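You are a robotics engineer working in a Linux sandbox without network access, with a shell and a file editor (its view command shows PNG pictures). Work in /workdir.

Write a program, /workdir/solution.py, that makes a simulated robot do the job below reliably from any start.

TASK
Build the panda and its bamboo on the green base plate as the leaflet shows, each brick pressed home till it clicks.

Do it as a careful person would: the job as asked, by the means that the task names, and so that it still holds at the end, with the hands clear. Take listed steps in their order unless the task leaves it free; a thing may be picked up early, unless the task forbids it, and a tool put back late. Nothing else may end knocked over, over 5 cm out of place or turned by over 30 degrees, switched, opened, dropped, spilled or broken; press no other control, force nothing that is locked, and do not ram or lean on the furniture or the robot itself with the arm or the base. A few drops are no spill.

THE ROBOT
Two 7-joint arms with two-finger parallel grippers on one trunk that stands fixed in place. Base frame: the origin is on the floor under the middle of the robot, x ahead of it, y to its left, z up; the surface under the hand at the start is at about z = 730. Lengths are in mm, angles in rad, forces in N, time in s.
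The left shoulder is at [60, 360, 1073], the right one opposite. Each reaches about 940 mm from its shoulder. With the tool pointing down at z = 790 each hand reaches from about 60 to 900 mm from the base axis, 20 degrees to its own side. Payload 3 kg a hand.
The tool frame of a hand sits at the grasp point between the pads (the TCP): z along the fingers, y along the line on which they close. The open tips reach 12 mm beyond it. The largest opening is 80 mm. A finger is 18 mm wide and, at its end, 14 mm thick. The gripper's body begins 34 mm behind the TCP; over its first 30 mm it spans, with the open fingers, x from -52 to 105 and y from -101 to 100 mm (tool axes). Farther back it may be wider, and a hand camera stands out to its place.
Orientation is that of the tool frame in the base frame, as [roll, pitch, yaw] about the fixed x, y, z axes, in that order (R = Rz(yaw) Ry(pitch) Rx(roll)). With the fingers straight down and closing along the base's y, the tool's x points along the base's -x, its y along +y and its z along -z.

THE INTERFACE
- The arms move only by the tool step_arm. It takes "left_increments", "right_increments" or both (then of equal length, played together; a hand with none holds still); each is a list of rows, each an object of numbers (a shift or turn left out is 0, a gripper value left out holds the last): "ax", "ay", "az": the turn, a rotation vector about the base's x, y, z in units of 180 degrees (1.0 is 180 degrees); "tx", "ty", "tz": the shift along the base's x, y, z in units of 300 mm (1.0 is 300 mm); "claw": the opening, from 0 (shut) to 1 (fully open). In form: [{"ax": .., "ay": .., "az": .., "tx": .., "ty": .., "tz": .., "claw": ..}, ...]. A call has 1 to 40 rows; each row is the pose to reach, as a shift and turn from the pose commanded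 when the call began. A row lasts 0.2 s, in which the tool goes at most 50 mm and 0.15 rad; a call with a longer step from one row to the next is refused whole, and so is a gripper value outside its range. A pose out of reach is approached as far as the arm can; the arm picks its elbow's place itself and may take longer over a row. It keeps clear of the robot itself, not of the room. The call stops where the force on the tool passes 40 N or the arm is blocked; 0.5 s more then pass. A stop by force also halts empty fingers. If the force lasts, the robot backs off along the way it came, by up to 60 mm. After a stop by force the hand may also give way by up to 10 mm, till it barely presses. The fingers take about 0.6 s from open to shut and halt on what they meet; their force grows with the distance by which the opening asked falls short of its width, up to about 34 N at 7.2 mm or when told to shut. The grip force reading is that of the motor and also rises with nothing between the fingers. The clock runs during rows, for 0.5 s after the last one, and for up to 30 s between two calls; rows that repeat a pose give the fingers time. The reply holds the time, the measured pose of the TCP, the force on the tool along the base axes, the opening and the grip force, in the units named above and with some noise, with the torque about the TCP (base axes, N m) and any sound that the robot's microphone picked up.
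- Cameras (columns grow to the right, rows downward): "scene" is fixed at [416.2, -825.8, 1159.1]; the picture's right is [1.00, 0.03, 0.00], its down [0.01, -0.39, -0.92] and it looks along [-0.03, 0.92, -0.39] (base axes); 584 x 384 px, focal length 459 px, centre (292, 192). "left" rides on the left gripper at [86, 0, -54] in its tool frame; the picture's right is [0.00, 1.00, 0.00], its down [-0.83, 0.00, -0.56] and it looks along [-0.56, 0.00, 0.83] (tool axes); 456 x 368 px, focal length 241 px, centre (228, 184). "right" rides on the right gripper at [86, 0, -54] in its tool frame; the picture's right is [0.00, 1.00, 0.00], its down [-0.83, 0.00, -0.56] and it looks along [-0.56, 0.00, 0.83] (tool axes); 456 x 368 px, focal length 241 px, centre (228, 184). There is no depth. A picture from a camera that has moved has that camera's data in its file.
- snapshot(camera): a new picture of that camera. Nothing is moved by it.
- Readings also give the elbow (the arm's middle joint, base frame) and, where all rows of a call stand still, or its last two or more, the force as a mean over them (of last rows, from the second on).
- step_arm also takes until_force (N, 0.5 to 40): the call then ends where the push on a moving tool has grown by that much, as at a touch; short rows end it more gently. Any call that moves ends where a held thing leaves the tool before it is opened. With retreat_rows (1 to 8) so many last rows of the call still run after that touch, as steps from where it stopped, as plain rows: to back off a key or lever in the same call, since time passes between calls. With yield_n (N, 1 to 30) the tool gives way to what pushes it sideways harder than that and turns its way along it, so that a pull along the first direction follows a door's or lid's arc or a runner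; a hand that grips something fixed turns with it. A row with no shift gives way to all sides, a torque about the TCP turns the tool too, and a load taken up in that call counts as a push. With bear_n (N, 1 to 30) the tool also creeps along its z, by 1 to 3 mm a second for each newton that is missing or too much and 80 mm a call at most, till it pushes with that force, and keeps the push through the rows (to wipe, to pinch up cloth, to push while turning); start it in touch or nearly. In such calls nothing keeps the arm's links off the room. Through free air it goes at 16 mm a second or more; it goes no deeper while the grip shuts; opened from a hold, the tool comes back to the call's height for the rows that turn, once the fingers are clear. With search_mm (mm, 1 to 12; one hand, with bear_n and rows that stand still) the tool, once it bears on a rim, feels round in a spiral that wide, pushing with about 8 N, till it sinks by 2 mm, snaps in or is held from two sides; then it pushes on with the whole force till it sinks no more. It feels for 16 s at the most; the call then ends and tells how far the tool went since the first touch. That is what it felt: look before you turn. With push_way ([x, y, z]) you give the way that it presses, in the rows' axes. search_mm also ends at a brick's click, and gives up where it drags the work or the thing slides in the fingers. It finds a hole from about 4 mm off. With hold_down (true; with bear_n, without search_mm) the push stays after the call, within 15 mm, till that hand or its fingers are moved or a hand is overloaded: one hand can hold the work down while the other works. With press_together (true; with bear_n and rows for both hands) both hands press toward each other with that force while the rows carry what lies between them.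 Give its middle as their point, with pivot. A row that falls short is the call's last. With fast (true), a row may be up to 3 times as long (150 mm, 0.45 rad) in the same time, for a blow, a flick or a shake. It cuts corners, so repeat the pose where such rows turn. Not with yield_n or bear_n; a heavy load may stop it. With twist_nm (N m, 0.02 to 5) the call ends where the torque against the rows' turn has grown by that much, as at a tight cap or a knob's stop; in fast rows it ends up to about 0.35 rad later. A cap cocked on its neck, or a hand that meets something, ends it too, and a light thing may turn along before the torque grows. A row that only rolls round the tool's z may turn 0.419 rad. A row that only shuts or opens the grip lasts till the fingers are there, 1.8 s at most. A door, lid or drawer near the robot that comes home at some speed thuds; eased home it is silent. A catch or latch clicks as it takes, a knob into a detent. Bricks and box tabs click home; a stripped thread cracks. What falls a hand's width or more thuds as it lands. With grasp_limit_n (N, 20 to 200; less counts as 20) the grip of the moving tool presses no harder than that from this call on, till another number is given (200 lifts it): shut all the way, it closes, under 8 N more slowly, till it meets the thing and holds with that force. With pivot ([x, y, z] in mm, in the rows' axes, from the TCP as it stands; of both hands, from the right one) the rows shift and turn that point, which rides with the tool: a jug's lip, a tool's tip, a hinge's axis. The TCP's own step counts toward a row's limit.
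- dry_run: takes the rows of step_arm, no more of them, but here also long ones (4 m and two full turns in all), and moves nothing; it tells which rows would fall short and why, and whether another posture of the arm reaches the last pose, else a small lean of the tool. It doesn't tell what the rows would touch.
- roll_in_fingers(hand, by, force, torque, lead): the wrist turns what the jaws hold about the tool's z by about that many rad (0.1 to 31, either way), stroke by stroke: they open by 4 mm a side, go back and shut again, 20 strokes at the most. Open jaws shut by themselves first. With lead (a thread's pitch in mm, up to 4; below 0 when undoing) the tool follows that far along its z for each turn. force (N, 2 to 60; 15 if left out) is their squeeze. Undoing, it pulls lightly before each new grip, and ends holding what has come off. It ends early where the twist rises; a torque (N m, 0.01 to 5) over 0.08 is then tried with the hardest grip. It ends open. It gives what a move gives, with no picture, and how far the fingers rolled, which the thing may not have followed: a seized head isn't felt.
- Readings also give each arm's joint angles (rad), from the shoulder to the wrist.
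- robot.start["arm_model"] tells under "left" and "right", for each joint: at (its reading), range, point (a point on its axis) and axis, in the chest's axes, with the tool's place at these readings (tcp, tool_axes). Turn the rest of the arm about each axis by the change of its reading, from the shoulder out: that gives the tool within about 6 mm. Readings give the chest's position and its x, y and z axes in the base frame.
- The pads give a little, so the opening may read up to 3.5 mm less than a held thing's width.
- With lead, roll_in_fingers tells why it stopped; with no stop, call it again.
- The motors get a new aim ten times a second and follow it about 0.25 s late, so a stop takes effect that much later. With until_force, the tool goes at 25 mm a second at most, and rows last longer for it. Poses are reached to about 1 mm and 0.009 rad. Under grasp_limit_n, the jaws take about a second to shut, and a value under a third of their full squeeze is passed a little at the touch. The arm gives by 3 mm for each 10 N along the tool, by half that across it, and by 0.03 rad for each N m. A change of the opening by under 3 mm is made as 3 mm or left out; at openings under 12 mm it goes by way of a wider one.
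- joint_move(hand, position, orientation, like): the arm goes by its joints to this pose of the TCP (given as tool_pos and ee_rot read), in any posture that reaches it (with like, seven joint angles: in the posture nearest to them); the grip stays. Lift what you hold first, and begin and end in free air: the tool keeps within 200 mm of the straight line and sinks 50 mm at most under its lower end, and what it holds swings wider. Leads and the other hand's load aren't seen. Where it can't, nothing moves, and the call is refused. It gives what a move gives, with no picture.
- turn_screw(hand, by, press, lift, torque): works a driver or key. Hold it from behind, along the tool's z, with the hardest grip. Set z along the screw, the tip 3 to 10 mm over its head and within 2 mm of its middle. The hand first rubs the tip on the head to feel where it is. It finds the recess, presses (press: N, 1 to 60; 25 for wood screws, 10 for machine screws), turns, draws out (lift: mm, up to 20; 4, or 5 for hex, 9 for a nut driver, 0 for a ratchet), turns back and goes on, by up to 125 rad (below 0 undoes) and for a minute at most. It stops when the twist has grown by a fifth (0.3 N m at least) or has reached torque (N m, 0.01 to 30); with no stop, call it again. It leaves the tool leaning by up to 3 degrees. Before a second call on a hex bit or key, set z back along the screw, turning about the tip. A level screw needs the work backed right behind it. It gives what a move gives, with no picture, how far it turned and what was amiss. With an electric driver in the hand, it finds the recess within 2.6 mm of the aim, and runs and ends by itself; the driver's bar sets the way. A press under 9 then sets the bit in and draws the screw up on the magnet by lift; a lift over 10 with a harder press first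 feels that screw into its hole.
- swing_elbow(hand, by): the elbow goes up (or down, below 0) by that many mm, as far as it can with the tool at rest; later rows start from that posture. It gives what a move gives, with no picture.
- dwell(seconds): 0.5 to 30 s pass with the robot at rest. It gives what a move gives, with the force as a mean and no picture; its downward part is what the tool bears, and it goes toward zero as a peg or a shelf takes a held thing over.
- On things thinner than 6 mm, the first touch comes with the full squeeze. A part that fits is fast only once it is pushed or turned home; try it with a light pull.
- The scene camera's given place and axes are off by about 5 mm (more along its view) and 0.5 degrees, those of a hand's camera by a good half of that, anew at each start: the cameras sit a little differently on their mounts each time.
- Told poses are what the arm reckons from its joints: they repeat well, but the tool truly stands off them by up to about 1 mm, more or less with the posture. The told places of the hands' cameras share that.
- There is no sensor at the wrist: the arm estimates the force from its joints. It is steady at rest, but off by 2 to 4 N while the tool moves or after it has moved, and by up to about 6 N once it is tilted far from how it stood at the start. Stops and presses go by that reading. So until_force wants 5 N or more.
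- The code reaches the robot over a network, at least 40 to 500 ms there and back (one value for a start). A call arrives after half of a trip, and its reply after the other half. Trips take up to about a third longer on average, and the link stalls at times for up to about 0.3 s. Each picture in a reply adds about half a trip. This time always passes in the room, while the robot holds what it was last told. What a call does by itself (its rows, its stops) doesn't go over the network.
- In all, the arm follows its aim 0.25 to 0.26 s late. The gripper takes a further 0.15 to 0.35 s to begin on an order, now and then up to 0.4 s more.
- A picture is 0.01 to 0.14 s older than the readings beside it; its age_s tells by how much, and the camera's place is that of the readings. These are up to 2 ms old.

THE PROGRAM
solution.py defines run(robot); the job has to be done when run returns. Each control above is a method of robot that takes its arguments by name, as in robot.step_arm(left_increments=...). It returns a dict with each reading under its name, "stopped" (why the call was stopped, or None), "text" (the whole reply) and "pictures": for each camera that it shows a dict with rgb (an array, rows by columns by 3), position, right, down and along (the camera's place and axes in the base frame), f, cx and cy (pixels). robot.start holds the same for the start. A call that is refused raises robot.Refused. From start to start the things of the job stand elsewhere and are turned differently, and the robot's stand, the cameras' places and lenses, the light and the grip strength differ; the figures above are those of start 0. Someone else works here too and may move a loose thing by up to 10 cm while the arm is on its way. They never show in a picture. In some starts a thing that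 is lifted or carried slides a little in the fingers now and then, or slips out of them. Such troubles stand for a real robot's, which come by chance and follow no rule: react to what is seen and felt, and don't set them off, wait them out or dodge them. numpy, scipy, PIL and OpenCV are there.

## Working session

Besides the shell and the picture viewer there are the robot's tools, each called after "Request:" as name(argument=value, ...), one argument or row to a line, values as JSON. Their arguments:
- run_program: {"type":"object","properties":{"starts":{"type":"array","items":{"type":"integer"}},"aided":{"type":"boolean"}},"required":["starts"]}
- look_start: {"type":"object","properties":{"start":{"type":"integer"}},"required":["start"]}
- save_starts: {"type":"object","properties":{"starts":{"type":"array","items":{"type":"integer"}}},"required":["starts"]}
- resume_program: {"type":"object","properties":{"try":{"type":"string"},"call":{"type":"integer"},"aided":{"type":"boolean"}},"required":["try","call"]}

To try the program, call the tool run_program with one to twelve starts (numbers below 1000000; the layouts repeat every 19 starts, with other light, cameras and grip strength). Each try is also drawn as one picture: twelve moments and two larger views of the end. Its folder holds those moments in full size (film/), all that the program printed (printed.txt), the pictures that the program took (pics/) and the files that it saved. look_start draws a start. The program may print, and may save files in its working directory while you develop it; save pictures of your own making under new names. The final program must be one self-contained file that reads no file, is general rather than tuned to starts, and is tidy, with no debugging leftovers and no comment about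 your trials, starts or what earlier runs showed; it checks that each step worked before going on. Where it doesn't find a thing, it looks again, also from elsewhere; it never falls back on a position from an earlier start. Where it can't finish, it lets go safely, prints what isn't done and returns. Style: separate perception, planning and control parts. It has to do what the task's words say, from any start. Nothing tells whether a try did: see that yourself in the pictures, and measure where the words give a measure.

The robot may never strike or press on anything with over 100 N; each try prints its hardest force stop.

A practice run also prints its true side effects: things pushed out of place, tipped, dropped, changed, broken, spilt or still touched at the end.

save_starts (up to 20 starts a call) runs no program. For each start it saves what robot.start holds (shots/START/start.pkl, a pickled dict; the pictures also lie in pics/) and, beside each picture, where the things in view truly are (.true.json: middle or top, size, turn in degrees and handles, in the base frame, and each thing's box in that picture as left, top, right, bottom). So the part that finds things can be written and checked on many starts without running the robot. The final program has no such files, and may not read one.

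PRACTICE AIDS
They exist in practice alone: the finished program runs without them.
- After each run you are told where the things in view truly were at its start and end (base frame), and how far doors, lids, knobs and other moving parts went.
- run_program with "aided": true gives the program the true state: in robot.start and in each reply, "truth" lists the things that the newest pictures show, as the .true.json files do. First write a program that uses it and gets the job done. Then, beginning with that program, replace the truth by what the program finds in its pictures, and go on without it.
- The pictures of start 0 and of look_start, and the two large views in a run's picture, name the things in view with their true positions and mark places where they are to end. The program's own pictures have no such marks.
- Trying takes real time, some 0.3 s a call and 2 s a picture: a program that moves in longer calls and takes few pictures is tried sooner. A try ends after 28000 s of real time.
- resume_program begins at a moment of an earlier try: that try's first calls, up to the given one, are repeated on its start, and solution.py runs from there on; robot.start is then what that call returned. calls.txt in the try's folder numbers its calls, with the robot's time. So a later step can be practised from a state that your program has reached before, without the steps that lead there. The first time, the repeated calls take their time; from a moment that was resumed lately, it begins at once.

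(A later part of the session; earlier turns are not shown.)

Request:
run_program(
  starts=[19,20,21,22,23,36,37,25,29,30,31,34],
)

```text
start 19: the program ran to its end; ended at 798 s after 442 calls; force stops 0; side effects: none; picture: runs/026_start19/film.png
truly, at the start (base frame, mm): green base plate middle [515.0, 54.0, 741.0], turned 80.0 degrees; black two-by-four brick middle [335.0, 52.0, 748.0], turned -112.0 degrees; black two-by-four brick middle [626.0, -9.0, 748.0], turned 160.0 degrees; white two-by-two building plate middle [651.0, 280.0, 739.0], turned 8.0 degrees; white two-by-two building plate middle [522.0, 477.0, 740.0], turned -57.0 degrees; white two-by-four brick middle [611.0, 463.0, 748.0], turned -60.0 degrees; black two-by-six brick middle [427.0, -160.0, 748.0], turned -89.0 degrees; white two-by-six brick middle [356.0, -230.0, 748.0], turned -91.0 degrees; white two-by-two brick middle [391.0, -334.0, 748.0], turned 122.0 degrees; black one-by-two brick middle [492.0, 410.0, 748.0], turned 35.0 degrees; black one-by-two brick middle [412.0, 199.0, 748.0], turned 119.0 degrees; white one-by-two brick middle [378.0, -141.0, 748.0], turned 130.0 degrees; white one-by-two brick middle [300.0, 387.0, 748.0], turned 78.0 degrees; white two-by-six brick middle [613.0, -287.0, 748.0], turned 73.0 degrees; black two-by-two brick middle [288.0, -137.0, 748.0], turned 76.0 degrees; black two-by-two brick middle [293.0, 315.0, 748.0], turned -32.0 degrees
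truly, at the end (base frame, mm): green base plate middle [514.0, 62.0, 741.0], turned 79.0 degrees; white two-by-two brick middle [493.0, 33.0, 831.0], turned -11.0 degrees; black two-by-four brick middle [514.0, 62.0, 754.0], turned 169.0 degrees; black two-by-four brick middle [502.0, -1.0, 754.0], turned 169.0 degrees; white two-by-two building plate middle [530.0, 59.0, 767.0], turned 170.0 degrees; white two-by-four brick middle [493.0, 33.0, 773.0], turned -101.0 degrees; black two-by-six brick middle [493.0, 33.0, 793.0], turned -101.0 degrees; white two-by-six brick middle [493.0, 33.0, 812.0], turned -101.0 degrees; black one-by-two brick middle [497.0, 57.0, 831.0], turned -11.0 degrees; black one-by-two brick middle [488.0, 10.0, 831.0], turned -11.0 degrees; white one-by-two brick middle [485.0, -6.0, 831.0], turned 169.0 degrees; white one-by-two brick middle [500.0, 73.0, 831.0], turned -11.0 degrees; white two-by-six brick middle [493.0, 33.0, 850.0], turned 79.0 degrees; black two-by-two brick middle [487.0, 2.0, 870.0], turned 80.0 degrees; black two-by-two brick middle [499.0, 65.0, 870.0], turned -11.0 degrees; green two-by-two brick middle [542.0, 122.0, 754.0], turned 79.0 degrees
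The white 2x6 brick of step 6 is pressed down, but no click was heard.

start 20: the program ran to its end; ended at 618 s after 394 calls; force stops 0; side effects: none; picture: runs/026_start20/film.png
truly, at the start (base frame, mm): green base plate middle [483.0, 117.0, 741.0], turned -82.0 degrees; white two-by-two brick middle [560.0, 287.0, 748.0], turned -79.0 degrees; black two-by-four brick middle [651.0, 195.0, 748.0], turned 17.0 degrees; black two-by-four brick middle [404.0, -40.0, 748.0], turned 45.0 degrees; white two-by-two building plate middle [689.0, 73.0, 741.0], turned -130.0 degrees; white two-by-two building plate middle [351.0, 478.0, 740.0], turned 133.0 degrees; white two-by-four brick middle [660.0, 371.0, 748.0], turned -1.0 degrees; black two-by-six brick middle [556.0, -110.0, 748.0], turned 177.0 degrees; white two-by-six brick middle [481.0, -214.0, 748.0], turned 76.0 degrees; white two-by-two brick middle [509.0, -321.0, 748.0], turned -146.0 degrees; black one-by-two brick middle [355.0, 320.0, 748.0], turned 146.0 degrees; black one-by-two brick middle [390.0, 77.0, 748.0], turned 129.0 degrees; white one-by-two brick middle [339.0, -268.0, 748.0], turned 171.0 degrees; white one-by-two brick middle [380.0, 421.0, 748.0], turned -9.0 degrees; white two-by-six brick middle [648.0, -309.0, 748.0], turned -64.0 degrees; black two-by-two brick middle [610.0, 71.0, 748.0], turned 86.0 degrees
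truly, at the end (base frame, mm): green base plate middle [484.0, 119.0, 741.0], turned -83.0 degrees; white two-by-two brick middle [471.0, 86.0, 754.0], turned -83.0 degrees; black two-by-four brick middle [484.0, 119.0, 754.0], turned 7.0 degrees; black two-by-four brick middle [491.0, 56.0, 754.0], turned 7.0 degrees; white two-by-four brick middle [471.0, 86.0, 773.0], turned -83.0 degrees; black two-by-six brick middle [471.0, 86.0, 793.0], turned 97.0 degrees; white two-by-six brick middle [471.0, 86.0, 812.0], turned 97.0 degrees; white two-by-two brick middle [471.0, 86.0, 831.0], turned -83.0 degrees; black one-by-two brick middle [468.0, 109.0, 831.0], turned -173.0 degrees; black one-by-two brick middle [474.0, 62.0, 831.0], turned -173.0 degrees; white one-by-two brick middle [466.0, 125.0, 831.0], turned -173.0 degrees; white one-by-two brick middle [476.0, 46.0, 831.0], turned 7.0 degrees; white two-by-six brick middle [471.0, 86.0, 850.0], turned -83.0 degrees; black two-by-two brick middle [475.0, 54.0, 869.0], turned 97.0 degrees; black two-by-two brick middle [467.0, 117.0, 870.0], turned 97.0 degrees; green two-by-two brick middle [492.0, 185.0, 754.0], turned 97.0 degrees

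start 21: the program ran to its end; ended at 747 s after 443 calls; force stops 0; side effects: none; picture: runs/026_start21/film.png
truly, at the start (base frame, mm): green base plate middle [526.0, 31.0, 741.0], turned -93.0 degrees; white two-by-two brick middle [600.0, 330.0, 748.0], turned -42.0 degrees; black two-by-four brick middle [397.0, 206.0, 748.0], turned 57.0 degrees; black two-by-four brick middle [672.0, 13.0, 748.0], turned -34.0 degrees; white two-by-two building plate middle [547.0, 198.0, 741.0], turned -107.0 degrees; white two-by-two building plate middle [420.0, 423.0, 741.0], turned -6.0 degrees; white two-by-four brick middle [661.0, 370.0, 748.0], turned 78.0 degrees; black two-by-six brick middle [418.0, -75.0, 748.0], turned 83.0 degrees; white two-by-six brick middle [456.0, -352.0, 748.0], turned 55.0 degrees; white two-by-two brick middle [545.0, -281.0, 748.0], turned 79.0 degrees; black one-by-two brick middle [461.0, 485.0, 742.0], turned -99.0 degrees; black one-by-two brick middle [651.0, 117.0, 748.0], turned 58.0 degrees; white one-by-two brick middle [581.0, -186.0, 748.0], turned 133.0 degrees; white one-by-two brick middle [478.0, 370.0, 748.0], turned 161.0 degrees; white two-by-six brick middle [677.0, -386.0, 748.0], turned -7.0 degrees; black two-by-two brick middle [749.0, 19.0, 746.0], turned -73.0 degrees
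truly, at the end (base frame, mm): green base plate middle [526.0, 35.0, 741.0], turned -93.0 degrees; black two-by-four brick middle [526.0, 35.0, 754.0], turned -3.0 degrees; black two-by-four brick middle [523.0, -29.0, 754.0], turned -3.0 degrees; white two-by-four brick middle [508.0, 4.0, 773.0], turned 87.0 degrees; black two-by-six brick middle [508.0, 4.0, 792.0], turned 87.0 degrees; white two-by-six brick middle [508.0, 4.0, 812.0], turned 87.0 degrees; white two-by-two brick middle [509.0, 4.0, 831.0], turned 87.0 degrees; black one-by-two brick middle [510.0, 28.0, 831.0], turned 177.0 degrees; white one-by-two brick middle [510.0, 44.0, 831.0], turned 177.0 degrees; white two-by-six brick middle [509.0, 4.0, 850.0], turned 87.0 degrees; black two-by-two brick middle [510.0, 36.0, 869.0], turned 177.0 degrees; black two-by-two brick middle [507.0, -28.0, 869.0], turned 88.0 degrees; green two-by-two brick middle [545.0, 98.0, 754.0], turned -93.0 degrees; yellow two-by-two brick middle [545.0, 98.0, 773.0], turned -93.0 degrees; green two-by-two brick middle [545.0, 98.0, 793.0], turned 177.0 degrees; yellow sock middle [605.0, 544.0, 755.0], its own corners (two of the hem, then the upper outer ends) [[627.0, 572.0, 737.0], [598.0, 496.0, 738.0], [611.0, 497.0, 746.0], [549.0, 519.0, 752.0]], the middle of its top edge [602.0, 570.0, 762.0], 31% lying open
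Step 4: the brick slipped out of the fingers.

start 22: the program ran to its end; ended at 892 s after 575 calls; force stops 0; side effects: none; picture: runs/026_start22/film.png
truly, at the start (base frame, mm): green base plate middle [484.0, -49.0, 741.0], turned 157.0 degrees; white two-by-two brick middle [411.0, 344.0, 748.0], turned -122.0 degrees; black two-by-four brick middle [457.0, 182.0, 748.0], turned 73.0 degrees; black two-by-four brick middle [718.0, -171.0, 748.0], turned 10.0 degrees; white two-by-two building plate middle [691.0, 160.0, 741.0], turned -124.0 degrees; white two-by-two building plate middle [402.0, 419.0, 741.0], turned -40.0 degrees; white two-by-four brick middle [680.0, 395.0, 748.0], turned -40.0 degrees; black two-by-six brick middle [413.0, -173.0, 748.0], turned -174.0 degrees; white two-by-six brick middle [594.0, -395.0, 748.0], turned 106.0 degrees; white two-by-two brick middle [433.0, -369.0, 748.0], turned -88.0 degrees; black one-by-two brick middle [535.0, 315.0, 748.0], turned -98.0 degrees; black one-by-two brick middle [449.0, 65.0, 748.0], turned -90.0 degrees; white one-by-two brick middle [638.0, 56.0, 748.0], turned -107.0 degrees; white one-by-two brick middle [577.0, 310.0, 748.0], turned -124.0 degrees; white two-by-six brick middle [690.0, -383.0, 748.0], turned 117.0 degrees; black two-by-two brick middle [720.0, 26.0, 748.0], turned -57.0 degrees
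truly, at the end (base frame, mm): green base plate middle [466.0, -49.0, 741.0], turned 154.0 degrees; black two-by-four brick middle [466.0, -49.0, 754.0], turned 64.0 degrees; white two-by-two building plate middle [531.0, -63.0, 767.0], turned 154.0 degrees; white two-by-two building plate middle [473.0, -35.0, 767.0], turned -26.0 degrees; black two-by-six brick middle [488.0, -77.0, 793.0], turned 154.0 degrees; white two-by-six brick middle [488.0, -77.0, 812.0], turned 154.0 degrees; white one-by-two brick middle [452.0, -60.0, 831.0], turned -116.0 degrees; white two-by-six brick middle [488.0, -78.0, 850.0], turned 154.0 degrees; black two-by-two brick middle [516.0, -92.0, 870.0], turned -116.0 degrees; black two-by-two brick middle [459.0, -64.0, 869.0], turned -116.0 degrees; green two-by-two brick middle [416.0, -7.0, 754.0], turned 64.0 degrees; yellow two-by-two brick middle [415.0, -7.0, 773.0], turned -116.0 degrees; green two-by-two brick middle [415.0, -7.0, 793.0], turned -26.0 degrees; yellow sock middle [605.0, 544.0, 755.0], its own corners (two of the hem, then the upper outer ends) [[626.0, 573.0, 737.0], [597.0, 496.0, 738.0], [611.0, 497.0, 746.0], [549.0, 519.0, 752.0]], the middle of its top edge [602.0, 571.0, 762.0], 31% lying open; yellow sock middle [611.0, 622.0, 753.0], its own corners (two of the hem, then the upper outer ends) [[680.0, 625.0, 740.0], [587.0, 651.0, 756.0], [593.0, 615.0, 736.0], [588.0, 574.0, 738.0]], the middle of its top edge [644.0, 612.0, 767.0], 32% lying open; blue sock tray middle [610.0, 575.0, 750.0], turned 90.0 degrees
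Step 10: the brick didn't go onto its studs.

start 23: the program ran to its end; ended at 605 s after 388 calls; force stops 0; side effects: none; picture: runs/026_start23/film.png
truly, at the start (base frame, mm): green base plate middle [554.0, -77.0, 741.0], turned 103.0 degrees; white two-by-two brick middle [579.0, 445.0, 742.0], turned 88.0 degrees; black two-by-four brick middle [489.0, 117.0, 748.0], turned 7.0 degrees; black two-by-four brick middle [705.0, 43.0, 748.0], turned -41.0 degrees; white two-by-two building plate middle [617.0, 206.0, 741.0], turned -114.0 degrees; white two-by-two building plate middle [522.0, 301.0, 741.0], turned -168.0 degrees; white two-by-four brick middle [744.0, 380.0, 747.0], turned -96.0 degrees; black two-by-six brick middle [710.0, -153.0, 748.0], turned 92.0 degrees; white two-by-six brick middle [417.0, -260.0, 748.0], turned -19.0 degrees; white two-by-two brick middle [583.0, -389.0, 748.0], turned -132.0 degrees; black one-by-two brick middle [415.0, 397.0, 748.0], turned -45.0 degrees; black one-by-two brick middle [608.0, 128.0, 748.0], turned -55.0 degrees; white one-by-two brick middle [669.0, -56.0, 748.0], turned 46.0 degrees; white one-by-two brick middle [401.0, 291.0, 748.0], turned -2.0 degrees; white two-by-six brick middle [691.0, -341.0, 748.0], turned -14.0 degrees; black two-by-two brick middle [387.0, -60.0, 748.0], turned 114.0 degrees
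truly, at the end (base frame, mm): green base plate middle [549.0, -78.0, 741.0], turned 103.0 degrees; black two-by-four brick middle [549.0, -78.0, 754.0], turned 13.0 degrees; black two-by-four brick middle [563.0, -140.0, 754.0], turned 13.0 degrees; white two-by-two building plate middle [578.0, -137.0, 767.0], turned -77.0 degrees; white two-by-two building plate middle [564.0, -74.0, 767.0], turned -168.0 degrees; white two-by-four brick middle [540.0, -112.0, 773.0], turned -77.0 degrees; black two-by-six brick middle [540.0, -112.0, 793.0], turned 103.0 degrees; white two-by-six brick middle [540.0, -112.0, 812.0], turned -77.0 degrees; white two-by-two brick middle [540.0, -112.0, 754.0], turned -167.0 degrees; white one-by-two brick middle [549.0, -151.0, 831.0], turned 13.0 degrees; white one-by-two brick middle [532.0, -73.0, 831.0], turned 12.0 degrees; white two-by-six brick middle [541.0, -112.0, 850.0], turned 103.0 degrees; black two-by-two brick middle [548.0, -143.0, 869.0], turned -167.0 degrees; black two-by-two brick middle [534.0, -81.0, 869.0], turned 13.0 degrees; green two-by-two brick middle [550.0, -12.0, 754.0], turned 13.0 degrees; yellow two-by-two brick middle [550.0, -12.0, 773.0], turned 13.0 degrees

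start 36: the program crashed; ended at 948 s after 517 calls; force stops 0; side effects: none; picture: runs/026_start36/film.png
truly, at the start (base frame, mm): green base plate middle [574.0, 140.0, 741.0], turned 43.0 degrees; white two-by-two brick middle [609.0, 544.0, 742.0], turned 71.0 degrees; black two-by-four brick middle [648.0, 324.0, 748.0], turned 13.0 degrees; black two-by-four brick middle [610.0, -90.0, 748.0], turned 25.0 degrees; white two-by-two building plate middle [402.0, 291.0, 741.0], turned 104.0 degrees; white two-by-two building plate middle [445.0, 559.0, 735.0], turned -56.0 degrees; white two-by-four brick middle [739.0, 416.0, 748.0], turned -151.0 degrees; black two-by-six brick middle [514.0, -131.0, 748.0], turned -95.0 degrees; white two-by-six brick middle [429.0, -194.0, 748.0], turned 149.0 degrees; white two-by-two brick middle [467.0, -283.0, 748.0], turned -36.0 degrees; black one-by-two brick middle [500.0, 469.0, 748.0], turned -117.0 degrees; black one-by-two brick middle [704.0, 141.0, 748.0], turned -25.0 degrees; white one-by-two brick middle [666.0, 18.0, 748.0], turned -113.0 degrees; white one-by-two brick middle [481.0, 351.0, 748.0], turned 28.0 degrees; white two-by-six brick middle [648.0, -275.0, 748.0], turned 80.0 degrees; black two-by-two brick middle [437.0, -22.0, 748.0], turned -146.0 degrees
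truly, at the end (base frame, mm): green base plate middle [579.0, 44.0, 741.0], turned 43.0 degrees; white two-by-two brick middle [614.0, 54.0, 831.0], turned 43.0 degrees; black two-by-four brick middle [579.0, 44.0, 754.0], turned -47.0 degrees; black two-by-four brick middle [626.0, 87.0, 754.0], turned -47.0 degrees; white two-by-two building plate middle [615.0, 99.0, 767.0], turned 133.0 degrees; white two-by-two building plate middle [568.0, 56.0, 767.0], turned -137.0 degrees; white two-by-four brick middle [614.0, 54.0, 773.0], turned -137.0 degrees; black two-by-six brick middle [614.0, 54.0, 792.0], turned -137.0 degrees; white two-by-six brick middle [614.0, 54.0, 812.0], turned -137.0 degrees; black one-by-two brick middle [596.0, 37.0, 831.0], turned -47.0 degrees; black one-by-two brick middle [631.0, 70.0, 831.0], turned -48.0 degrees; white one-by-two brick middle [666.0, 18.0, 748.0], turned -113.0 degrees; white one-by-two brick middle [643.0, 81.0, 831.0], turned 133.0 degrees; white two-by-six brick middle [648.0, -275.0, 748.0], turned 80.0 degrees; black two-by-two brick middle [437.0, -22.0, 748.0], turned -146.0 degrees; black two-by-two brick middle [556.0, 353.0, 748.0], turned -87.0 degrees
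seat takes too long

start 37: the program ran to its end; ended at 698 s after 452 calls; force stops 1, the hardest at 40 N; side effects: none; picture: runs/026_start37/film.png
truly, at the start (base frame, mm): green base plate middle [397.0, 105.0, 741.0], turned 151.0 degrees; white two-by-two brick middle [299.0, 423.0, 748.0], turned 85.0 degrees; black two-by-four brick middle [537.0, 269.0, 748.0], turned 32.0 degrees; black two-by-four brick middle [447.0, -19.0, 748.0], turned 147.0 degrees; white two-by-two building plate middle [371.0, 324.0, 741.0], turned 69.0 degrees; white two-by-two building plate middle [436.0, 342.0, 741.0], turned -163.0 degrees; white two-by-four brick middle [638.0, 385.0, 748.0], turned -88.0 degrees; black two-by-six brick middle [554.0, 90.0, 748.0], turned -61.0 degrees; white two-by-six brick middle [528.0, -304.0, 748.0], turned -168.0 degrees; white two-by-two brick middle [319.0, -164.0, 748.0], turned -97.0 degrees; black one-by-two brick middle [527.0, 520.0, 748.0], turned -109.0 degrees; black one-by-two brick middle [415.0, 223.0, 748.0], turned -111.0 degrees; white one-by-two brick middle [449.0, -142.0, 748.0], turned 7.0 degrees; white one-by-two brick middle [463.0, 510.0, 748.0], turned 146.0 degrees; white two-by-six brick middle [628.0, -285.0, 748.0], turned -86.0 degrees; black two-by-two brick middle [293.0, -44.0, 748.0], turned 178.0 degrees
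truly, at the end (base frame, mm): green base plate middle [395.0, 107.0, 741.0], turned 151.0 degrees; white two-by-two brick middle [375.0, 137.0, 831.0], turned 61.0 degrees; black two-by-four brick middle [395.0, 107.0, 754.0], turned 61.0 degrees; black two-by-four brick middle [339.0, 138.0, 754.0], turned -119.0 degrees; white two-by-two building plate middle [332.0, 124.0, 767.0], turned 61.0 degrees; white two-by-two building plate middle [388.0, 93.0, 767.0], turned -119.0 degrees; white two-by-four brick middle [375.0, 137.0, 773.0], turned -29.0 degrees; black two-by-six brick middle [375.0, 137.0, 792.0], turned -29.0 degrees; white two-by-six brick middle [375.0, 137.0, 812.0], turned -29.0 degrees; white two-by-two brick middle [375.0, 137.0, 754.0], turned -29.0 degrees; black one-by-two brick middle [396.0, 125.0, 831.0], turned -119.0 degrees; black one-by-two brick middle [354.0, 148.0, 831.0], turned -119.0 degrees; white one-by-two brick middle [340.0, 156.0, 831.0], turned -119.0 degrees; white one-by-two brick middle [410.0, 117.0, 831.0], turned 61.0 degrees; white two-by-six brick middle [375.0, 137.0, 850.0], turned -29.0 degrees; black two-by-two brick middle [347.0, 152.0, 869.0], turned 151.0 degrees
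The white 1x2 brick of step 8 is pressed down, but no click was heard.

start 25: the program ran to its end; ended at 918 s after 572 calls; force stops 0; side effects: none; picture: runs/026_start25/film.png
truly, at the start (base frame, mm): green base plate middle [662.0, 30.0, 741.0], turned 179.0 degrees; white two-by-two brick middle [549.0, 480.0, 746.0], turned 20.0 degrees; black two-by-four brick middle [474.0, 181.0, 748.0], turned -79.0 degrees; black two-by-four brick middle [694.0, -87.0, 748.0], turned 75.0 degrees; white two-by-two building plate middle [650.0, 156.0, 741.0], turned 26.0 degrees; white two-by-two building plate middle [646.0, 295.0, 741.0], turned -5.0 degrees; white two-by-four brick middle [715.0, 453.0, 748.0], turned 9.0 degrees; black two-by-six brick middle [514.0, -188.0, 748.0], turned -145.0 degrees; white two-by-six brick middle [487.0, -292.0, 748.0], turned 81.0 degrees; white two-by-two brick middle [609.0, -331.0, 748.0], turned -23.0 degrees; black one-by-two brick middle [500.0, 404.0, 748.0], turned 110.0 degrees; black one-by-two brick middle [440.0, 479.0, 746.0], turned 121.0 degrees; white one-by-two brick middle [751.0, -235.0, 748.0], turned 155.0 degrees; white one-by-two brick middle [660.0, 361.0, 748.0], turned 147.0 degrees; white two-by-six brick middle [759.0, -333.0, 748.0], turned 103.0 degrees; black two-by-two brick middle [794.0, 104.0, 747.0], turned -8.0 degrees
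truly, at the end (base frame, mm): green base plate middle [618.0, 62.0, 741.0], turned -180.0 degrees; white two-by-two building plate middle [555.0, 45.0, 767.0], turned 90.0 degrees; white two-by-six brick middle [586.0, 77.0, 850.0], turned -180.0 degrees; black two-by-two brick middle [554.0, 77.0, 870.0], turned -90.0 degrees; black two-by-two brick middle [618.0, 77.0, 870.0], turned -89.0 degrees; yellow sock middle [655.0, 594.0, 755.0], its own corners (two of the hem, then the upper outer ends) [[676.0, 623.0, 737.0], [647.0, 546.0, 738.0], [661.0, 547.0, 746.0], [599.0, 569.0, 752.0]], the middle of its top edge [652.0, 621.0, 762.0], 31% lying open; blue sock tray middle [660.0, 625.0, 750.0], turned 90.0 degrees; yellow sock middle [661.0, 672.0, 753.0], its own corners (two of the hem, then the upper outer ends) [[730.0, 675.0, 740.0], [637.0, 701.0, 756.0], [643.0, 665.0, 736.0], [638.0, 624.0, 738.0]], the middle of its top edge [694.0, 662.0, 767.0], 32% lying open

start 29: the program ran to its end; ended at 714 s after 445 calls; force stops 0; side effects: none; picture: runs/026_start29/film.png
truly, at the start (base frame, mm): green base plate middle [480.0, -123.0, 741.0], turned 1.0 degrees; white two-by-two brick middle [522.0, 306.0, 748.0], turned 36.0 degrees; black two-by-four brick middle [535.0, 106.0, 748.0], turned 79.0 degrees; black two-by-four brick middle [686.0, -321.0, 748.0], turned -89.0 degrees; white two-by-two building plate middle [751.0, 139.0, 739.0], turned -109.0 degrees; white two-by-two building plate middle [607.0, 317.0, 741.0], turned -149.0 degrees; white two-by-four brick middle [732.0, 213.0, 748.0], turned -113.0 degrees; black two-by-six brick middle [528.0, -310.0, 748.0], turned -89.0 degrees; white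 two-by-six brick middle [473.0, -490.0, 748.0], turned -179.0 degrees; white two-by-two brick middle [569.0, -438.0, 748.0], turned 174.0 degrees; black one-by-two brick middle [552.0, 253.0, 748.0], turned -60.0 degrees; black one-by-two brick middle [385.0, 19.0, 748.0], turned 120.0 degrees; white one-by-two brick middle [722.0, -216.0, 748.0], turned -37.0 degrees; white one-by-two brick middle [406.0, 317.0, 748.0], turned 144.0 degrees; white two-by-six brick middle [723.0, -491.0, 748.0], turned 81.0 degrees; black two-by-two brick middle [649.0, -192.0, 748.0], turned -25.0 degrees
truly, at the end (base frame, mm): green base plate middle [478.0, -121.0, 741.0], turned 3.0 degrees; black two-by-four brick middle [414.0, -125.0, 754.0], turned 93.0 degrees; black two-by-four brick middle [478.0, -121.0, 754.0], turned -87.0 degrees; white two-by-two building plate middle [415.0, -141.0, 767.0], turned -177.0 degrees; white two-by-two building plate middle [479.0, -137.0, 767.0], turned -177.0 degrees; white two-by-four brick middle [445.0, -107.0, 773.0], turned -177.0 degrees; black two-by-six brick middle [445.0, -107.0, 792.0], turned 3.0 degrees; white two-by-six brick middle [445.0, -107.0, 812.0], turned -177.0 degrees; white one-by-two brick middle [405.0, -109.0, 831.0], turned 93.0 degrees; white two-by-six brick middle [445.0, -107.0, 850.0], turned -177.0 degrees; black two-by-two brick middle [413.0, -108.0, 869.0], turned 3.0 degrees; black two-by-two brick middle [477.0, -105.0, 869.0], turned -87.0 degrees; green two-by-two brick middle [543.0, -134.0, 754.0], turned 93.0 degrees; yellow two-by-two brick middle [543.0, -134.0, 773.0], turned 93.0 degrees; green two-by-two brick middle [543.0, -134.0, 793.0], turned 3.0 degrees; yellow sock middle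 [605.0, 444.0, 755.0], its own corners (two of the hem, then the upper outer ends) [[626.0, 473.0, 737.0], [597.0, 396.0, 738.0], [611.0, 397.0, 746.0], [549.0, 419.0, 752.0]], the middle of its top edge [602.0, 471.0, 762.0], 31% lying open
The orange 2x2 brick of step 11 is pressed down, but no click was heard.

start 30: the program ran to its end; ended at 850 s after 498 calls; force stops 0; side effects: none; picture: runs/026_start30/film.png
truly, at the start (base frame, mm): green base plate middle [405.0, 86.0, 741.0], turned 91.0 degrees; white two-by-two brick middle [258.0, 516.0, 748.0], turned 55.0 degrees; black two-by-four brick middle [571.0, 181.0, 748.0], turned -6.0 degrees; black two-by-four brick middle [556.0, -2.0, 748.0], turned -106.0 degrees; white two-by-two building plate middle [492.0, 209.0, 741.0], turned -112.0 degrees; white two-by-two building plate middle [428.0, 376.0, 741.0], turned -65.0 degrees; white two-by-four brick middle [524.0, 500.0, 748.0], turned -30.0 degrees; black two-by-six brick middle [432.0, -62.0, 748.0], turned -116.0 degrees; white two-by-six brick middle [361.0, -209.0, 748.0], turned 178.0 degrees; white two-by-two brick middle [445.0, -279.0, 748.0], turned 20.0 degrees; black one-by-two brick middle [258.0, 422.0, 748.0], turned -73.0 degrees; black one-by-two brick middle [296.0, 86.0, 748.0], turned -14.0 degrees; white one-by-two brick middle [293.0, 201.0, 748.0], turned -137.0 degrees; white one-by-two brick middle [240.0, 383.0, 748.0], turned 180.0 degrees; white two-by-six brick middle [539.0, -243.0, 748.0], turned 157.0 degrees; black two-by-two brick middle [601.0, 75.0, 746.0], turned -56.0 degrees
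truly, at the end (base frame, mm): green base plate middle [401.0, 88.0, 741.0], turned 91.0 degrees; white two-by-two brick middle [386.0, 55.0, 831.0], turned 91.0 degrees; black two-by-four brick middle [401.0, 88.0, 754.0], turned -179.0 degrees; white two-by-two building plate middle [418.0, 24.0, 767.0], turned -89.0 degrees; white two-by-two building plate middle [417.0, 88.0, 767.0], turned -89.0 degrees; white two-by-four brick middle [386.0, 55.0, 773.0], turned -89.0 degrees; black two-by-six brick middle [386.0, 55.0, 792.0], turned -89.0 degrees; white two-by-six brick middle [386.0, 55.0, 812.0], turned 91.0 degrees; black one-by-two brick middle [386.0, 31.0, 831.0], turned -179.0 degrees; black one-by-two brick middle [385.0, 79.0, 831.0], turned 1.0 degrees; white one-by-two brick middle [386.0, 15.0, 831.0], turned -179.0 degrees; white one-by-two brick middle [385.0, 95.0, 831.0], turned -179.0 degrees; white two-by-six brick middle [386.0, 55.0, 850.0], turned 91.0 degrees; black two-by-two brick middle [386.0, 87.0, 869.0], turned -89.0 degrees; black two-by-two brick middle [387.0, 23.0, 869.0], turned -89.0 degrees; green two-by-two brick middle [416.0, 152.0, 793.0], turned -179.0 degrees

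start 31: the program ran to its end; ended at 752 s after 437 calls; force stops 0; side effects: none; picture: runs/026_start31/film.png
truly, at the start (base frame, mm): green base plate middle [471.0, -137.0, 741.0], turned -167.0 degrees; white two-by-two brick middle [449.0, 375.0, 747.0], turned 48.0 degrees; black two-by-four brick middle [650.0, -69.0, 748.0], turned -88.0 degrees; black two-by-four brick middle [727.0, -223.0, 748.0], turned -1.0 degrees; white two-by-two building plate middle [709.0, 169.0, 741.0], turned -13.0 degrees; white two-by-two building plate middle [541.0, 377.0, 740.0], turned -100.0 degrees; white two-by-four brick middle [694.0, 270.0, 748.0], turned 132.0 degrees; black two-by-six brick middle [448.0, 4.0, 748.0], turned 97.0 degrees; white two-by-six brick middle [512.0, -301.0, 748.0], turned -63.0 degrees; white two-by-two brick middle [496.0, -437.0, 748.0], turned -88.0 degrees; black one-by-two brick middle [569.0, 194.0, 748.0], turned -11.0 degrees; black one-by-two brick middle [737.0, 115.0, 748.0], turned 125.0 degrees; white one-by-two brick middle [397.0, 106.0, 748.0], turned 173.0 degrees; white one-by-two brick middle [392.0, 262.0, 748.0], turned -57.0 degrees; white two-by-six brick middle [670.0, -459.0, 748.0], turned -119.0 degrees; black two-by-two brick middle [411.0, -249.0, 748.0], turned 36.0 degrees
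truly, at the end (base frame, mm): green base plate middle [471.0, -133.0, 741.0], turned -166.0 degrees; black two-by-four brick middle [409.0, -149.0, 754.0], turned -76.0 degrees; black two-by-four brick middle [471.0, -133.0, 754.0], turned -76.0 degrees; white two-by-two building plate middle [413.0, -164.0, 767.0], turned 15.0 degrees; white two-by-two building plate middle [475.0, -148.0, 767.0], turned -166.0 degrees; black two-by-six brick middle [436.0, -125.0, 792.0], turned 14.0 degrees; white two-by-six brick middle [436.0, -125.0, 812.0], turned 14.0 degrees; white one-by-two brick middle [475.0, -115.0, 831.0], turned -76.0 degrees; white two-by-six brick middle [436.0, -125.0, 850.0], turned -166.0 degrees; black two-by-two brick middle [405.0, -133.0, 869.0], turned 104.0 degrees; black two-by-two brick middle [467.0, -117.0, 869.0], turned 14.0 degrees; green two-by-two brick middle [537.0, -132.0, 793.0], turned 14.0 degrees; yellow two-by-two brick middle [537.0, -132.0, 773.0], turned -75.0 degrees; green two-by-two brick middle [537.0, -132.0, 754.0], turned 104.0 degrees; yellow sock middle [605.0, 494.0, 755.0], its own corners (two of the hem, then the upper outer ends) [[626.0, 523.0, 737.0], [597.0, 446.0, 738.0], [611.0, 447.0, 746.0], [549.0, 469.0, 752.0]], the middle of its top edge [602.0, 521.0, 762.0], 31% lying open; yellow sock middle [611.0, 572.0, 753.0], its own corners (two of the hem, then the upper outer ends) [[680.0, 575.0, 740.0], [587.0, 601.0, 756.0], [593.0, 565.0, 736.0], [588.0, 524.0, 738.0]], the middle of its top edge [644.0, 562.0, 767.0], 32% lying open
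Step 11: the brick slipped out of the fingers.

start 34: the program ran to its end; ended at 676 s after 446 calls; force stops 0; side effects: none; picture: runs/026_start34/film.png
truly, at the start (base frame, mm): green base plate middle [417.0, 97.0, 741.0], turned -116.0 degrees; white two-by-two brick middle [354.0, 363.0, 748.0], turned -106.0 degrees; black two-by-four brick middle [503.0, -99.0, 748.0], turned 101.0 degrees; black two-by-four brick middle [617.0, -167.0, 748.0], turned -27.0 degrees; white two-by-two building plate middle [690.0, 44.0, 741.0], turned 10.0 degrees; white two-by-two building plate middle [481.0, 406.0, 741.0], turned -88.0 degrees; white two-by-four brick middle [683.0, 293.0, 748.0], turned -130.0 degrees; black two-by-six brick middle [397.0, -95.0, 748.0], turned -161.0 degrees; white two-by-six brick middle [371.0, -273.0, 748.0], turned 101.0 degrees; white two-by-two brick middle [555.0, -270.0, 748.0], turned 127.0 degrees; black one-by-two brick middle [444.0, 347.0, 748.0], turned 103.0 degrees; black one-by-two brick middle [642.0, 228.0, 748.0], turned -174.0 degrees; white one-by-two brick middle [679.0, -151.0, 748.0], turned -78.0 degrees; white one-by-two brick middle [355.0, 435.0, 742.0], turned 148.0 degrees; white two-by-six brick middle [631.0, -359.0, 748.0], turned 78.0 degrees; black two-by-two brick middle [563.0, 76.0, 748.0], turned 105.0 degrees
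truly, at the end (base frame, mm): green base plate middle [418.0, 96.0, 741.0], turned -117.0 degrees; black two-by-four brick middle [388.0, 40.0, 754.0], turned 153.0 degrees; black two-by-four brick middle [418.0, 96.0, 754.0], turned -27.0 degrees; white two-by-two building plate middle [402.0, 32.0, 767.0], turned -27.0 degrees; white two-by-two building plate middle [432.0, 89.0, 767.0], turned 153.0 degrees; white two-by-four brick middle [389.0, 75.0, 773.0], turned -117.0 degrees; black two-by-six brick middle [389.0, 75.0, 793.0], turned -117.0 degrees; white two-by-six brick middle [389.0, 75.0, 812.0], turned 63.0 degrees; white two-by-two brick middle [389.0, 75.0, 831.0], turned 153.0 degrees; black one-by-two brick middle [400.0, 97.0, 831.0], turned 153.0 degrees; white one-by-two brick middle [407.0, 111.0, 831.0], turned -27.0 degrees; white two-by-six brick middle [389.0, 75.0, 850.0], turned 63.0 degrees; black two-by-two brick middle [404.0, 104.0, 869.0], turned 63.0 degrees; black two-by-two brick middle [375.0, 47.0, 870.0], turned 63.0 degrees; green two-by-two brick middle [461.0, 146.0, 754.0], turned -117.0 degrees; yellow two-by-two brick middle [461.0, 146.0, 773.0], turned -27.0 degrees
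```

```bash
cd /workdir && ./st 026
```

```text
026_start19
 4 W2x2p L-reloc down L slid(-0.4 -1.7 0.1) p(-0.1 0.6 0.3) CLICK tip0.0 48s
 5 W2x2p L-reloc down L slid(-0.1 -1.9 -0) p(0.9 -0.3 0.6) CLICK tip-0.0 55s
 7 W2x6 L slid(-0.8 -0.4 -0) p(-0.2 -0.3 3) r2.9 r2.3 r1.7 r1.5 HANGT p(-0.5 -2 1.9) tip0.7 tip0.5 tip0.4 tip0.4 tip0.4 tip0.7 tip0.4 89s
10 B1x2 L CLICK, POP, CLICK, CLICK p(-0.1 -0.1 0.2) 22s
11 W1x2 L p(0.1 -0.1 0.1) slid(15.1 1.2 -0) CLICK tip-0.2 31s
12 W1x2 L slid(-0.4 0.3 50) p(-0.1 0 -1.1) CLICK tip-1.4 34s
13 W2x6 R-reloc down R p(-1.7 0.3 4.5) r4.4 r4.3 r4 r3.9 HANGF p(-1.1 0.3 4.2) r4.1 r3.9 r2.4 r1.4 slid(0.3 -0.4 22.3) tip-0.1 tip-0.0 CLICK tip-0.2 91s
18 G2x2 L p(0.7 -0.4 4) HANGF p(-1.2 -0.3 4.4) HANGF CLICK p(0.6 -0.3 -0.1) 46s
19 E2x2
026_start20
 4 W2x2p L slid(-0.2 -2.3 0.1) p(1 0.6 1) CLICK tip-0.2 27s
 5 W2x2p L-reloc down L slid(-0.3 -1.5 0.1) p(0.1 -0.4 0.3) CLICK tip-0.4 43s
 7 W2x6 L p(0.1 -0.1 2.8) r2.3 r1.2 tip-0.1 CLICK tip-0.2 35s
13 W2x6 R p(1 0.4 2.6) r2.4 r2 r1.7 r1.3 tip0.8 tip0.3 tip0.1 tip-0.1 tip CLICK-0.5 67s
17 O2x2 L p(0.4 0.8 4.2) HANGF p(-0.1 -0.7 0.2) CLICK tip-0.1 40s
19 E2x2
026_start21
 0 W2x2 L p(-0.5 -0.6 4.1) HANGT p(-0.4 -0.9 2.7) CLICK tip-0.1 56s
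 4 W2x2p L slid(-0.1 -3.2 -0) down L p(1.1 0.2 0.2) CLICK tip-0.3 50s
 5 W2x2p L-reloc !brick slipped out of the EXT L slid(-0.2 -1.4 0) p(0.7 -0.2 0.6) CLICK tip0.1 76s
 7 W2x6 R p(-0.4 -0.5 2.9) r2.8 r2.4 r2.2 r1.3 tip0.2 tip0.4 CLICK tip0.3 53s
13 W2x6 R p(-0.2 0.1 3) r2.8 r2.1 r1.8 r1.4 slid(-0 0 19.2) CLICK tip-0.1 42s
15 B2x2 L-reloc down L CLICK p(0.8 -0.4 0.6) 41s
17 O2x2 L p(-0.1 -0.8 4.9) p(-1.2 0.1 5) CLICK p(0.4 -0.2 0.6) 36s
18 G2x2 R-reloc down L CLICK p(0.8 0.1 0.3) 55s
19 E2x2
026_start22
 0 W2x2 R p(0.3 -0.7 4.2) HANGF p(-1.7 -0 4.1) HANGF CLICK p(0.2 0.1 -0) 56s
 4 W2x2p L slid(0 -1.8 0) p(-0.6 0.6 4.4) HANGF p(-2.1 -0.1 4.7) p(0.5 -0.8 1.5) CLICK tip0.6 46s
 7 W2x6 R p(-0 -0.2 2.9) r2.2 r1.5 r0.8 CLICK tip0.1 40s
13 W2x6 R p(-0.3 -0.3 2.6) r2.4 r1.7 r1.3 r0.7 tip0.1 CLICK tip-0.0 46s
15 B2x2 L-reloc down L p(-0.3 0.4 4) HANGF p(-1 0.2 4.3) HANGF p(0.6 -0.2 4.3) HANGT p(1 0.1 4.3) tip4.5 tip4.5 tip4.5 !brick didn't go onto its EXF EXF EXT R-reloc down R CLICK p(0.2 -0 0.3) 215s
16 G2x2 L slid(-1.4 -1.2 0) p(-0.5 -0.9 3.6) HANGT p(-0.2 -0.1 3) CLICK tip0.5 37s
17 O2x2 L slid(0.8 3.8 0.1) p(-0.2 0.3 4.6) p(-1.7 -0.2 5.1) p(1 1 5) p(-0.5 1.8 5.3) p(-0.9 -0.5 5.3) p(-2.1 -0 5) CLICK p(1.4 0.1 1.2) POP, CLICK POP CLICK tip0.6 80s
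18 G2x2 L p(-0.2 0.5 4.2) slid(1.1 -0.9 -0) p(-1.2 -0 4.8) p(0.9 0.7 4.6) p(0 1 4) HANGT p(-0.2 1.4 3.9) CLICK tip0.9 52s
19 E2x2
026_start23
 3 W2x4 L-reloc down L CLICK p(-0.6 -0.3 -0.1) 39s
 7 W2x6 R p(0.1 -0.4 2.5) r2.3 r2.1 r1.6 r0.5 tip-0.1 tip-0.4 CLICK tip-0.2 45s
 8 W2x2 L p(-0.2 0.2 3.6) HANGF CLICK p(-0.6 0.4 -0.2) 35s
 9 B1x2 L p(0.3 0.2 -0.2) CLICK tip-0.5 28s
10 B1x2 L CLICK p(-0.3 -0 0.3) POP CLICK tip0.0 28s
13 W2x6 R p(-0.3 0 3) r2.8 r2 r1.9 r0.8 CLICK tip0.4 35s
18 G2x2 R NONE EXT R CLICK p(0.7 -0.1 0.5) 50s
19 E2x2
026_start25
 0 W2x2 R p(0.2 0.3 3.9) HANGF CLICK p(-0.6 0.1 -0.1) 56s
 4 W2x2p L slid(-0.1 -3.2 0) down L slid(-1.1 -1.8 0.1) p(1 0.4 0.2) CLICK tip-0.5 47s
 5 W2x2p L slid(0 -2 0.1) p(0.8 0.1 0.8) CLICK tip-0.3 30s
 7 W2x6 L p(-0.4 0.3 3.5) r3.2 r2.7 r2.4 r1.4 CLICK tip0.3 34s
 8 W2x2 L-reloc down L p(0.4 -0.7 4.1) HANGF CLICK p(-1.1 0.2 0.1) 51s
10 B1x2 L-reloc down L CLICK p(-0.6 0.2 0.2) 36s
11 W1x2 L p(0.1 -0.2 4) HANGF CLICK p(-0.5 -0.5 0.1) 33s
13 W2x6 R-reloc down R p(-0.4 0.7 3.2) r3.1 r2.8 r2.5 r2 HANGT p(-0.2 -0.4 -3.2) CLICK tip0.1 54s
14 B2x2 L-reloc down L CLICK p(0.1 0.7 0.5) 45s
15 B2x2 L-reloc down L CLICK p(-0.7 0.2 -0) 42s
16 G2x2 R p(1.1 -0 3.7) HANGF p(-0.7 0.9 4.2) HANGF p(2.3 0.1 4.4) HANGF p(0.1 1.8 4.6) p(0.8 -1.5 4.5) p(-2.2 -0.3 4.2) HANGF p(3.3 0.3 4.1) HANGF down R p(1 0.8 4) HANGF CLICK p(-0.4 0 0.2) 135s
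19 E2x2
026_start29
 0 W2x2 R p(-0.4 0.6 3.5) HANGT p(0.1 1 2.9) CLICK tip-0.9 50s
 1 B2x4 R NONE EXT R CLICK p(-0.4 -0 0.4) 48s
 4 W2x2p L-reloc down L slid(0.1 -2.1 0) p(0.8 0.1 -0.1) CLICK tip-0.7 49s
 5 W2x2p L-reloc down L slid(-0.1 -2 0.1) p(0.6 -0.3 0.8) CLICK tip-0.2 46s
 7 W2x6 R p(-0.4 0.5 2.8) r2 r0.5 CLICK tip-0.3 32s
13 W2x6 R-reloc POP down R CLICK p(-0.4 -0.2 2.5) r2 r0.9 tip-0.6 CLICK tip-0.7 61s
14 B2x2 R p(0.4 -0 3.7) HANGT p(0.9 0.1 2.9) CLICK tip-0.8 28s
17 O2x2 L p(0.1 -0.6 5) HANGT p(-1 -0.3 3.6) tip0.7 tip0.7 tip0.6 44s
19 E2x2
026_start30
 0 W2x2 R p(0 -0.9 4.3) HANGF CLICK p(-0.2 -0.3 0.2) 51s
 1 B2x4 R NONE EXT L slid(-1.4 -0.2 0) CLICK p(0.2 -0.3 0.2) 64s
 2 B2x4 L p(-0.6 -0.1 4.1) r0.6 CLICK tip-0.1 35s
 4 W2x2p L slid(-0.1 -2.9 0) p(0.3 0.4 1.3) CLICK tip-0.2 30s
 5 W2x2p L p(0.1 0.3 3.7) HANGF p(-0.2 0.1 0.1) CLICK tip-0.4 44s
 7 W2x6 L p(0.2 0.6 4) r2.6 r1.2 CLICK tip0.2 34s
 9 B1x2 L p(0.7 -0.2 3.6) HANGF CLICK p(0 -0.1 0.5) 37s
10 B1x2 L-reloc down L CLICK p(-0.5 -0.2 -0.1) 40s
12 W1x2 L-reloc down L p(-0.3 -0.3 3.3) HANGF CLICK p(-1.4 -0.5 -1.3) 56s
13 W2x6 L slid(-0.1 -1.7 -0.1) p(0.1 -0.2 2.7) r0.5 CLICK tip-0.3 35s
14 B2x2 L p(-0.6 -0.3 0.5) CLICK tip-0.1 32s
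15 B2x2 L-reloc down L CLICK p(-0.4 -0.4 0.1) 41s
16 G2x2 L p(-0.1 0.1 3.2) CLICK tip-0.6 32s
17 O2x2 L p(1.3 -1.3 4.4) HANGF p(-2.2 0.1 4.4) HANGF slid(0.5 3.9 0) p(1.1 0.2 4.2) HANGF p(-0.1 1.6 3.7) HANGF p(-0.9 -1.1 3.6) HANGF CLICK p(-1.6 0.1 0.1) 79s
18 G2x2 R-reloc down L CLICK p(0.6 0.1 0.3) 56s
19 E2x2
026_start31
 0 W2x2 R p(0.3 0.4 4) HANGF p(-1.7 0.5 3.8) HANGF p(1 0.3 4) HANGF p(-0.1 1.3 4) HANGF CLICK p(-0.2 -0.8 -0) 80s
 2 B2x4 R-reloc down R CLICK p(-0.2 -0.5 0.4) 43s
 5 W2x2p L-reloc down L slid(-0.1 -2.3 0.1) p(0.2 -0.6 1) CLICK tip-0.1 50s
 8 W2x2 L-reloc down L CLICK p(0.2 -0.1 -0.5) 42s
13 W2x6 R p(-0.8 0.3 2.6) r2.1 r0.9 CLICK tip-0.3 39s
16 G2x2 R !brick slipped out of the EXT R CLICK p(0.2 -0.2 -0.6) 80s
19 E2x2
026_start34
 4 W2x2p L slid(0 -2 0) p(0.7 0 1.3) CLICK tip0.4 27s
 5 W2x2p L slid(-0.1 -1.5 0) p(-0.1 0.5 0.8) CLICK tip0.3 28s
 7 W2x6 L p(-0.6 -0.2 4) r2.7 r1.6 r0.7 tip0.5 CLICK tip0.1 38s
 9 B1x2 L p(0.5 0.4 0.9) CLICK tip0.1 33s
12 W1x2 L-reloc down L CLICK p(-0.6 0.5 -0.1) 36s
13 W2x6 R p(0.1 0.7 2.8) r2.6 r1.8 r1.5 r0.5 tip0.0 CLICK tip0.4 43s
14 B2x2 L p(-0.6 0 3.4) HANGF p(-1 0.7 4.1) HANGF p(0.5 0.4 3.9) HANGF CLICK p(-0.1 1.3 -0.3) 51s
15 B2x2 L p(0.4 -0.3 4.4) HANGF p(-1.2 -0.3 4.2) HANGF p(1.3 -0.7 4.6) p(-0.1 0.6 4.8) p(0.6 -1 4.4) HANGT p(0.6 0.3 -1.8) CLICK tip0.3 59s
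18 G2x2 R down L CLICK p(-0 0.3 0.6) 49s
19 E2x2
026_start36
 1 B2x4 R slid(0.6 -0.6 -0.1) p(-0.1 0.1 3.1) r1.9 r1.2 HANGT p(0.1 0.7 2.2) tip0.4 tip0.5 CLICK tip0.2 50s
 3 W2x4 L slid(0 -1.6 0.1) p(0.2 -0.9 4.3) r3 r1.5 r1 tip0.6 tip0.5 CLICK tip POP CLICK0.4 46s
 4 W2x2p L slid(-0 -1.9 0) POP p(-0.6 -0.4 0.9) CLICK tip-0.2 tip-0.4 tip-0.3 CLICK tip0.0 49s
 7 W2x6 L p(-0.4 0.8 3.2) r3 r2.7 r2.5 r2.2 HANGT p(-0.7 -0.6 2.6) CLICK tip0.1 38s
12 W1x2 EXT EXT EXT EXT EXT EXT EXT EXT EXT EXT EXT EXT
026_start37
 2 B2x4 R p(-0.1 1.3 4.7) r4.8 r4.8 r4.9 r4.7 CLICK p(-1.4 -0.3 0.4) 30s
 5 W2x2p L slid(-1.3 -1.4 0) p(0.9 0.2 0.4) CLICK tip-0.1 25s
 7 W2x6 R p(0.4 0.2 3.3) r3.1 r2.1 r1.4 r0.5 CLICK tip0.2 36s
 9 B1x2 L-reloc down L CLICK p(0.5 -0.3 0.8) 35s
10 B1x2 L-reloc down L CLICK p(0.2 -0.1 0.4) 40s
12 W1x2 L p(0.5 0.2 4.2) HANGF p(-1.2 -0.4 0.5) CLICK, POP tip-0.2 tip-0.0 POP, POP tip-0.4 CLICK, CLICK tip-0.2 tip0.1 tip-0.2 tip0.2inf 81s
13 W2x6 R-reloc R-reloc down R p(0.3 0.3 3.2) r3.1 r2.4 r2 r1.1 CLICK tip0.2 56s
15 B2x2 L NONE EXT L CLICK p(-0.1 -0.5 0.3) 51s
17 O2x2 L p(-0.6 0.2 4.8) CLICK p(-0.1 -0 0.4) 31s
19 E2x2
```

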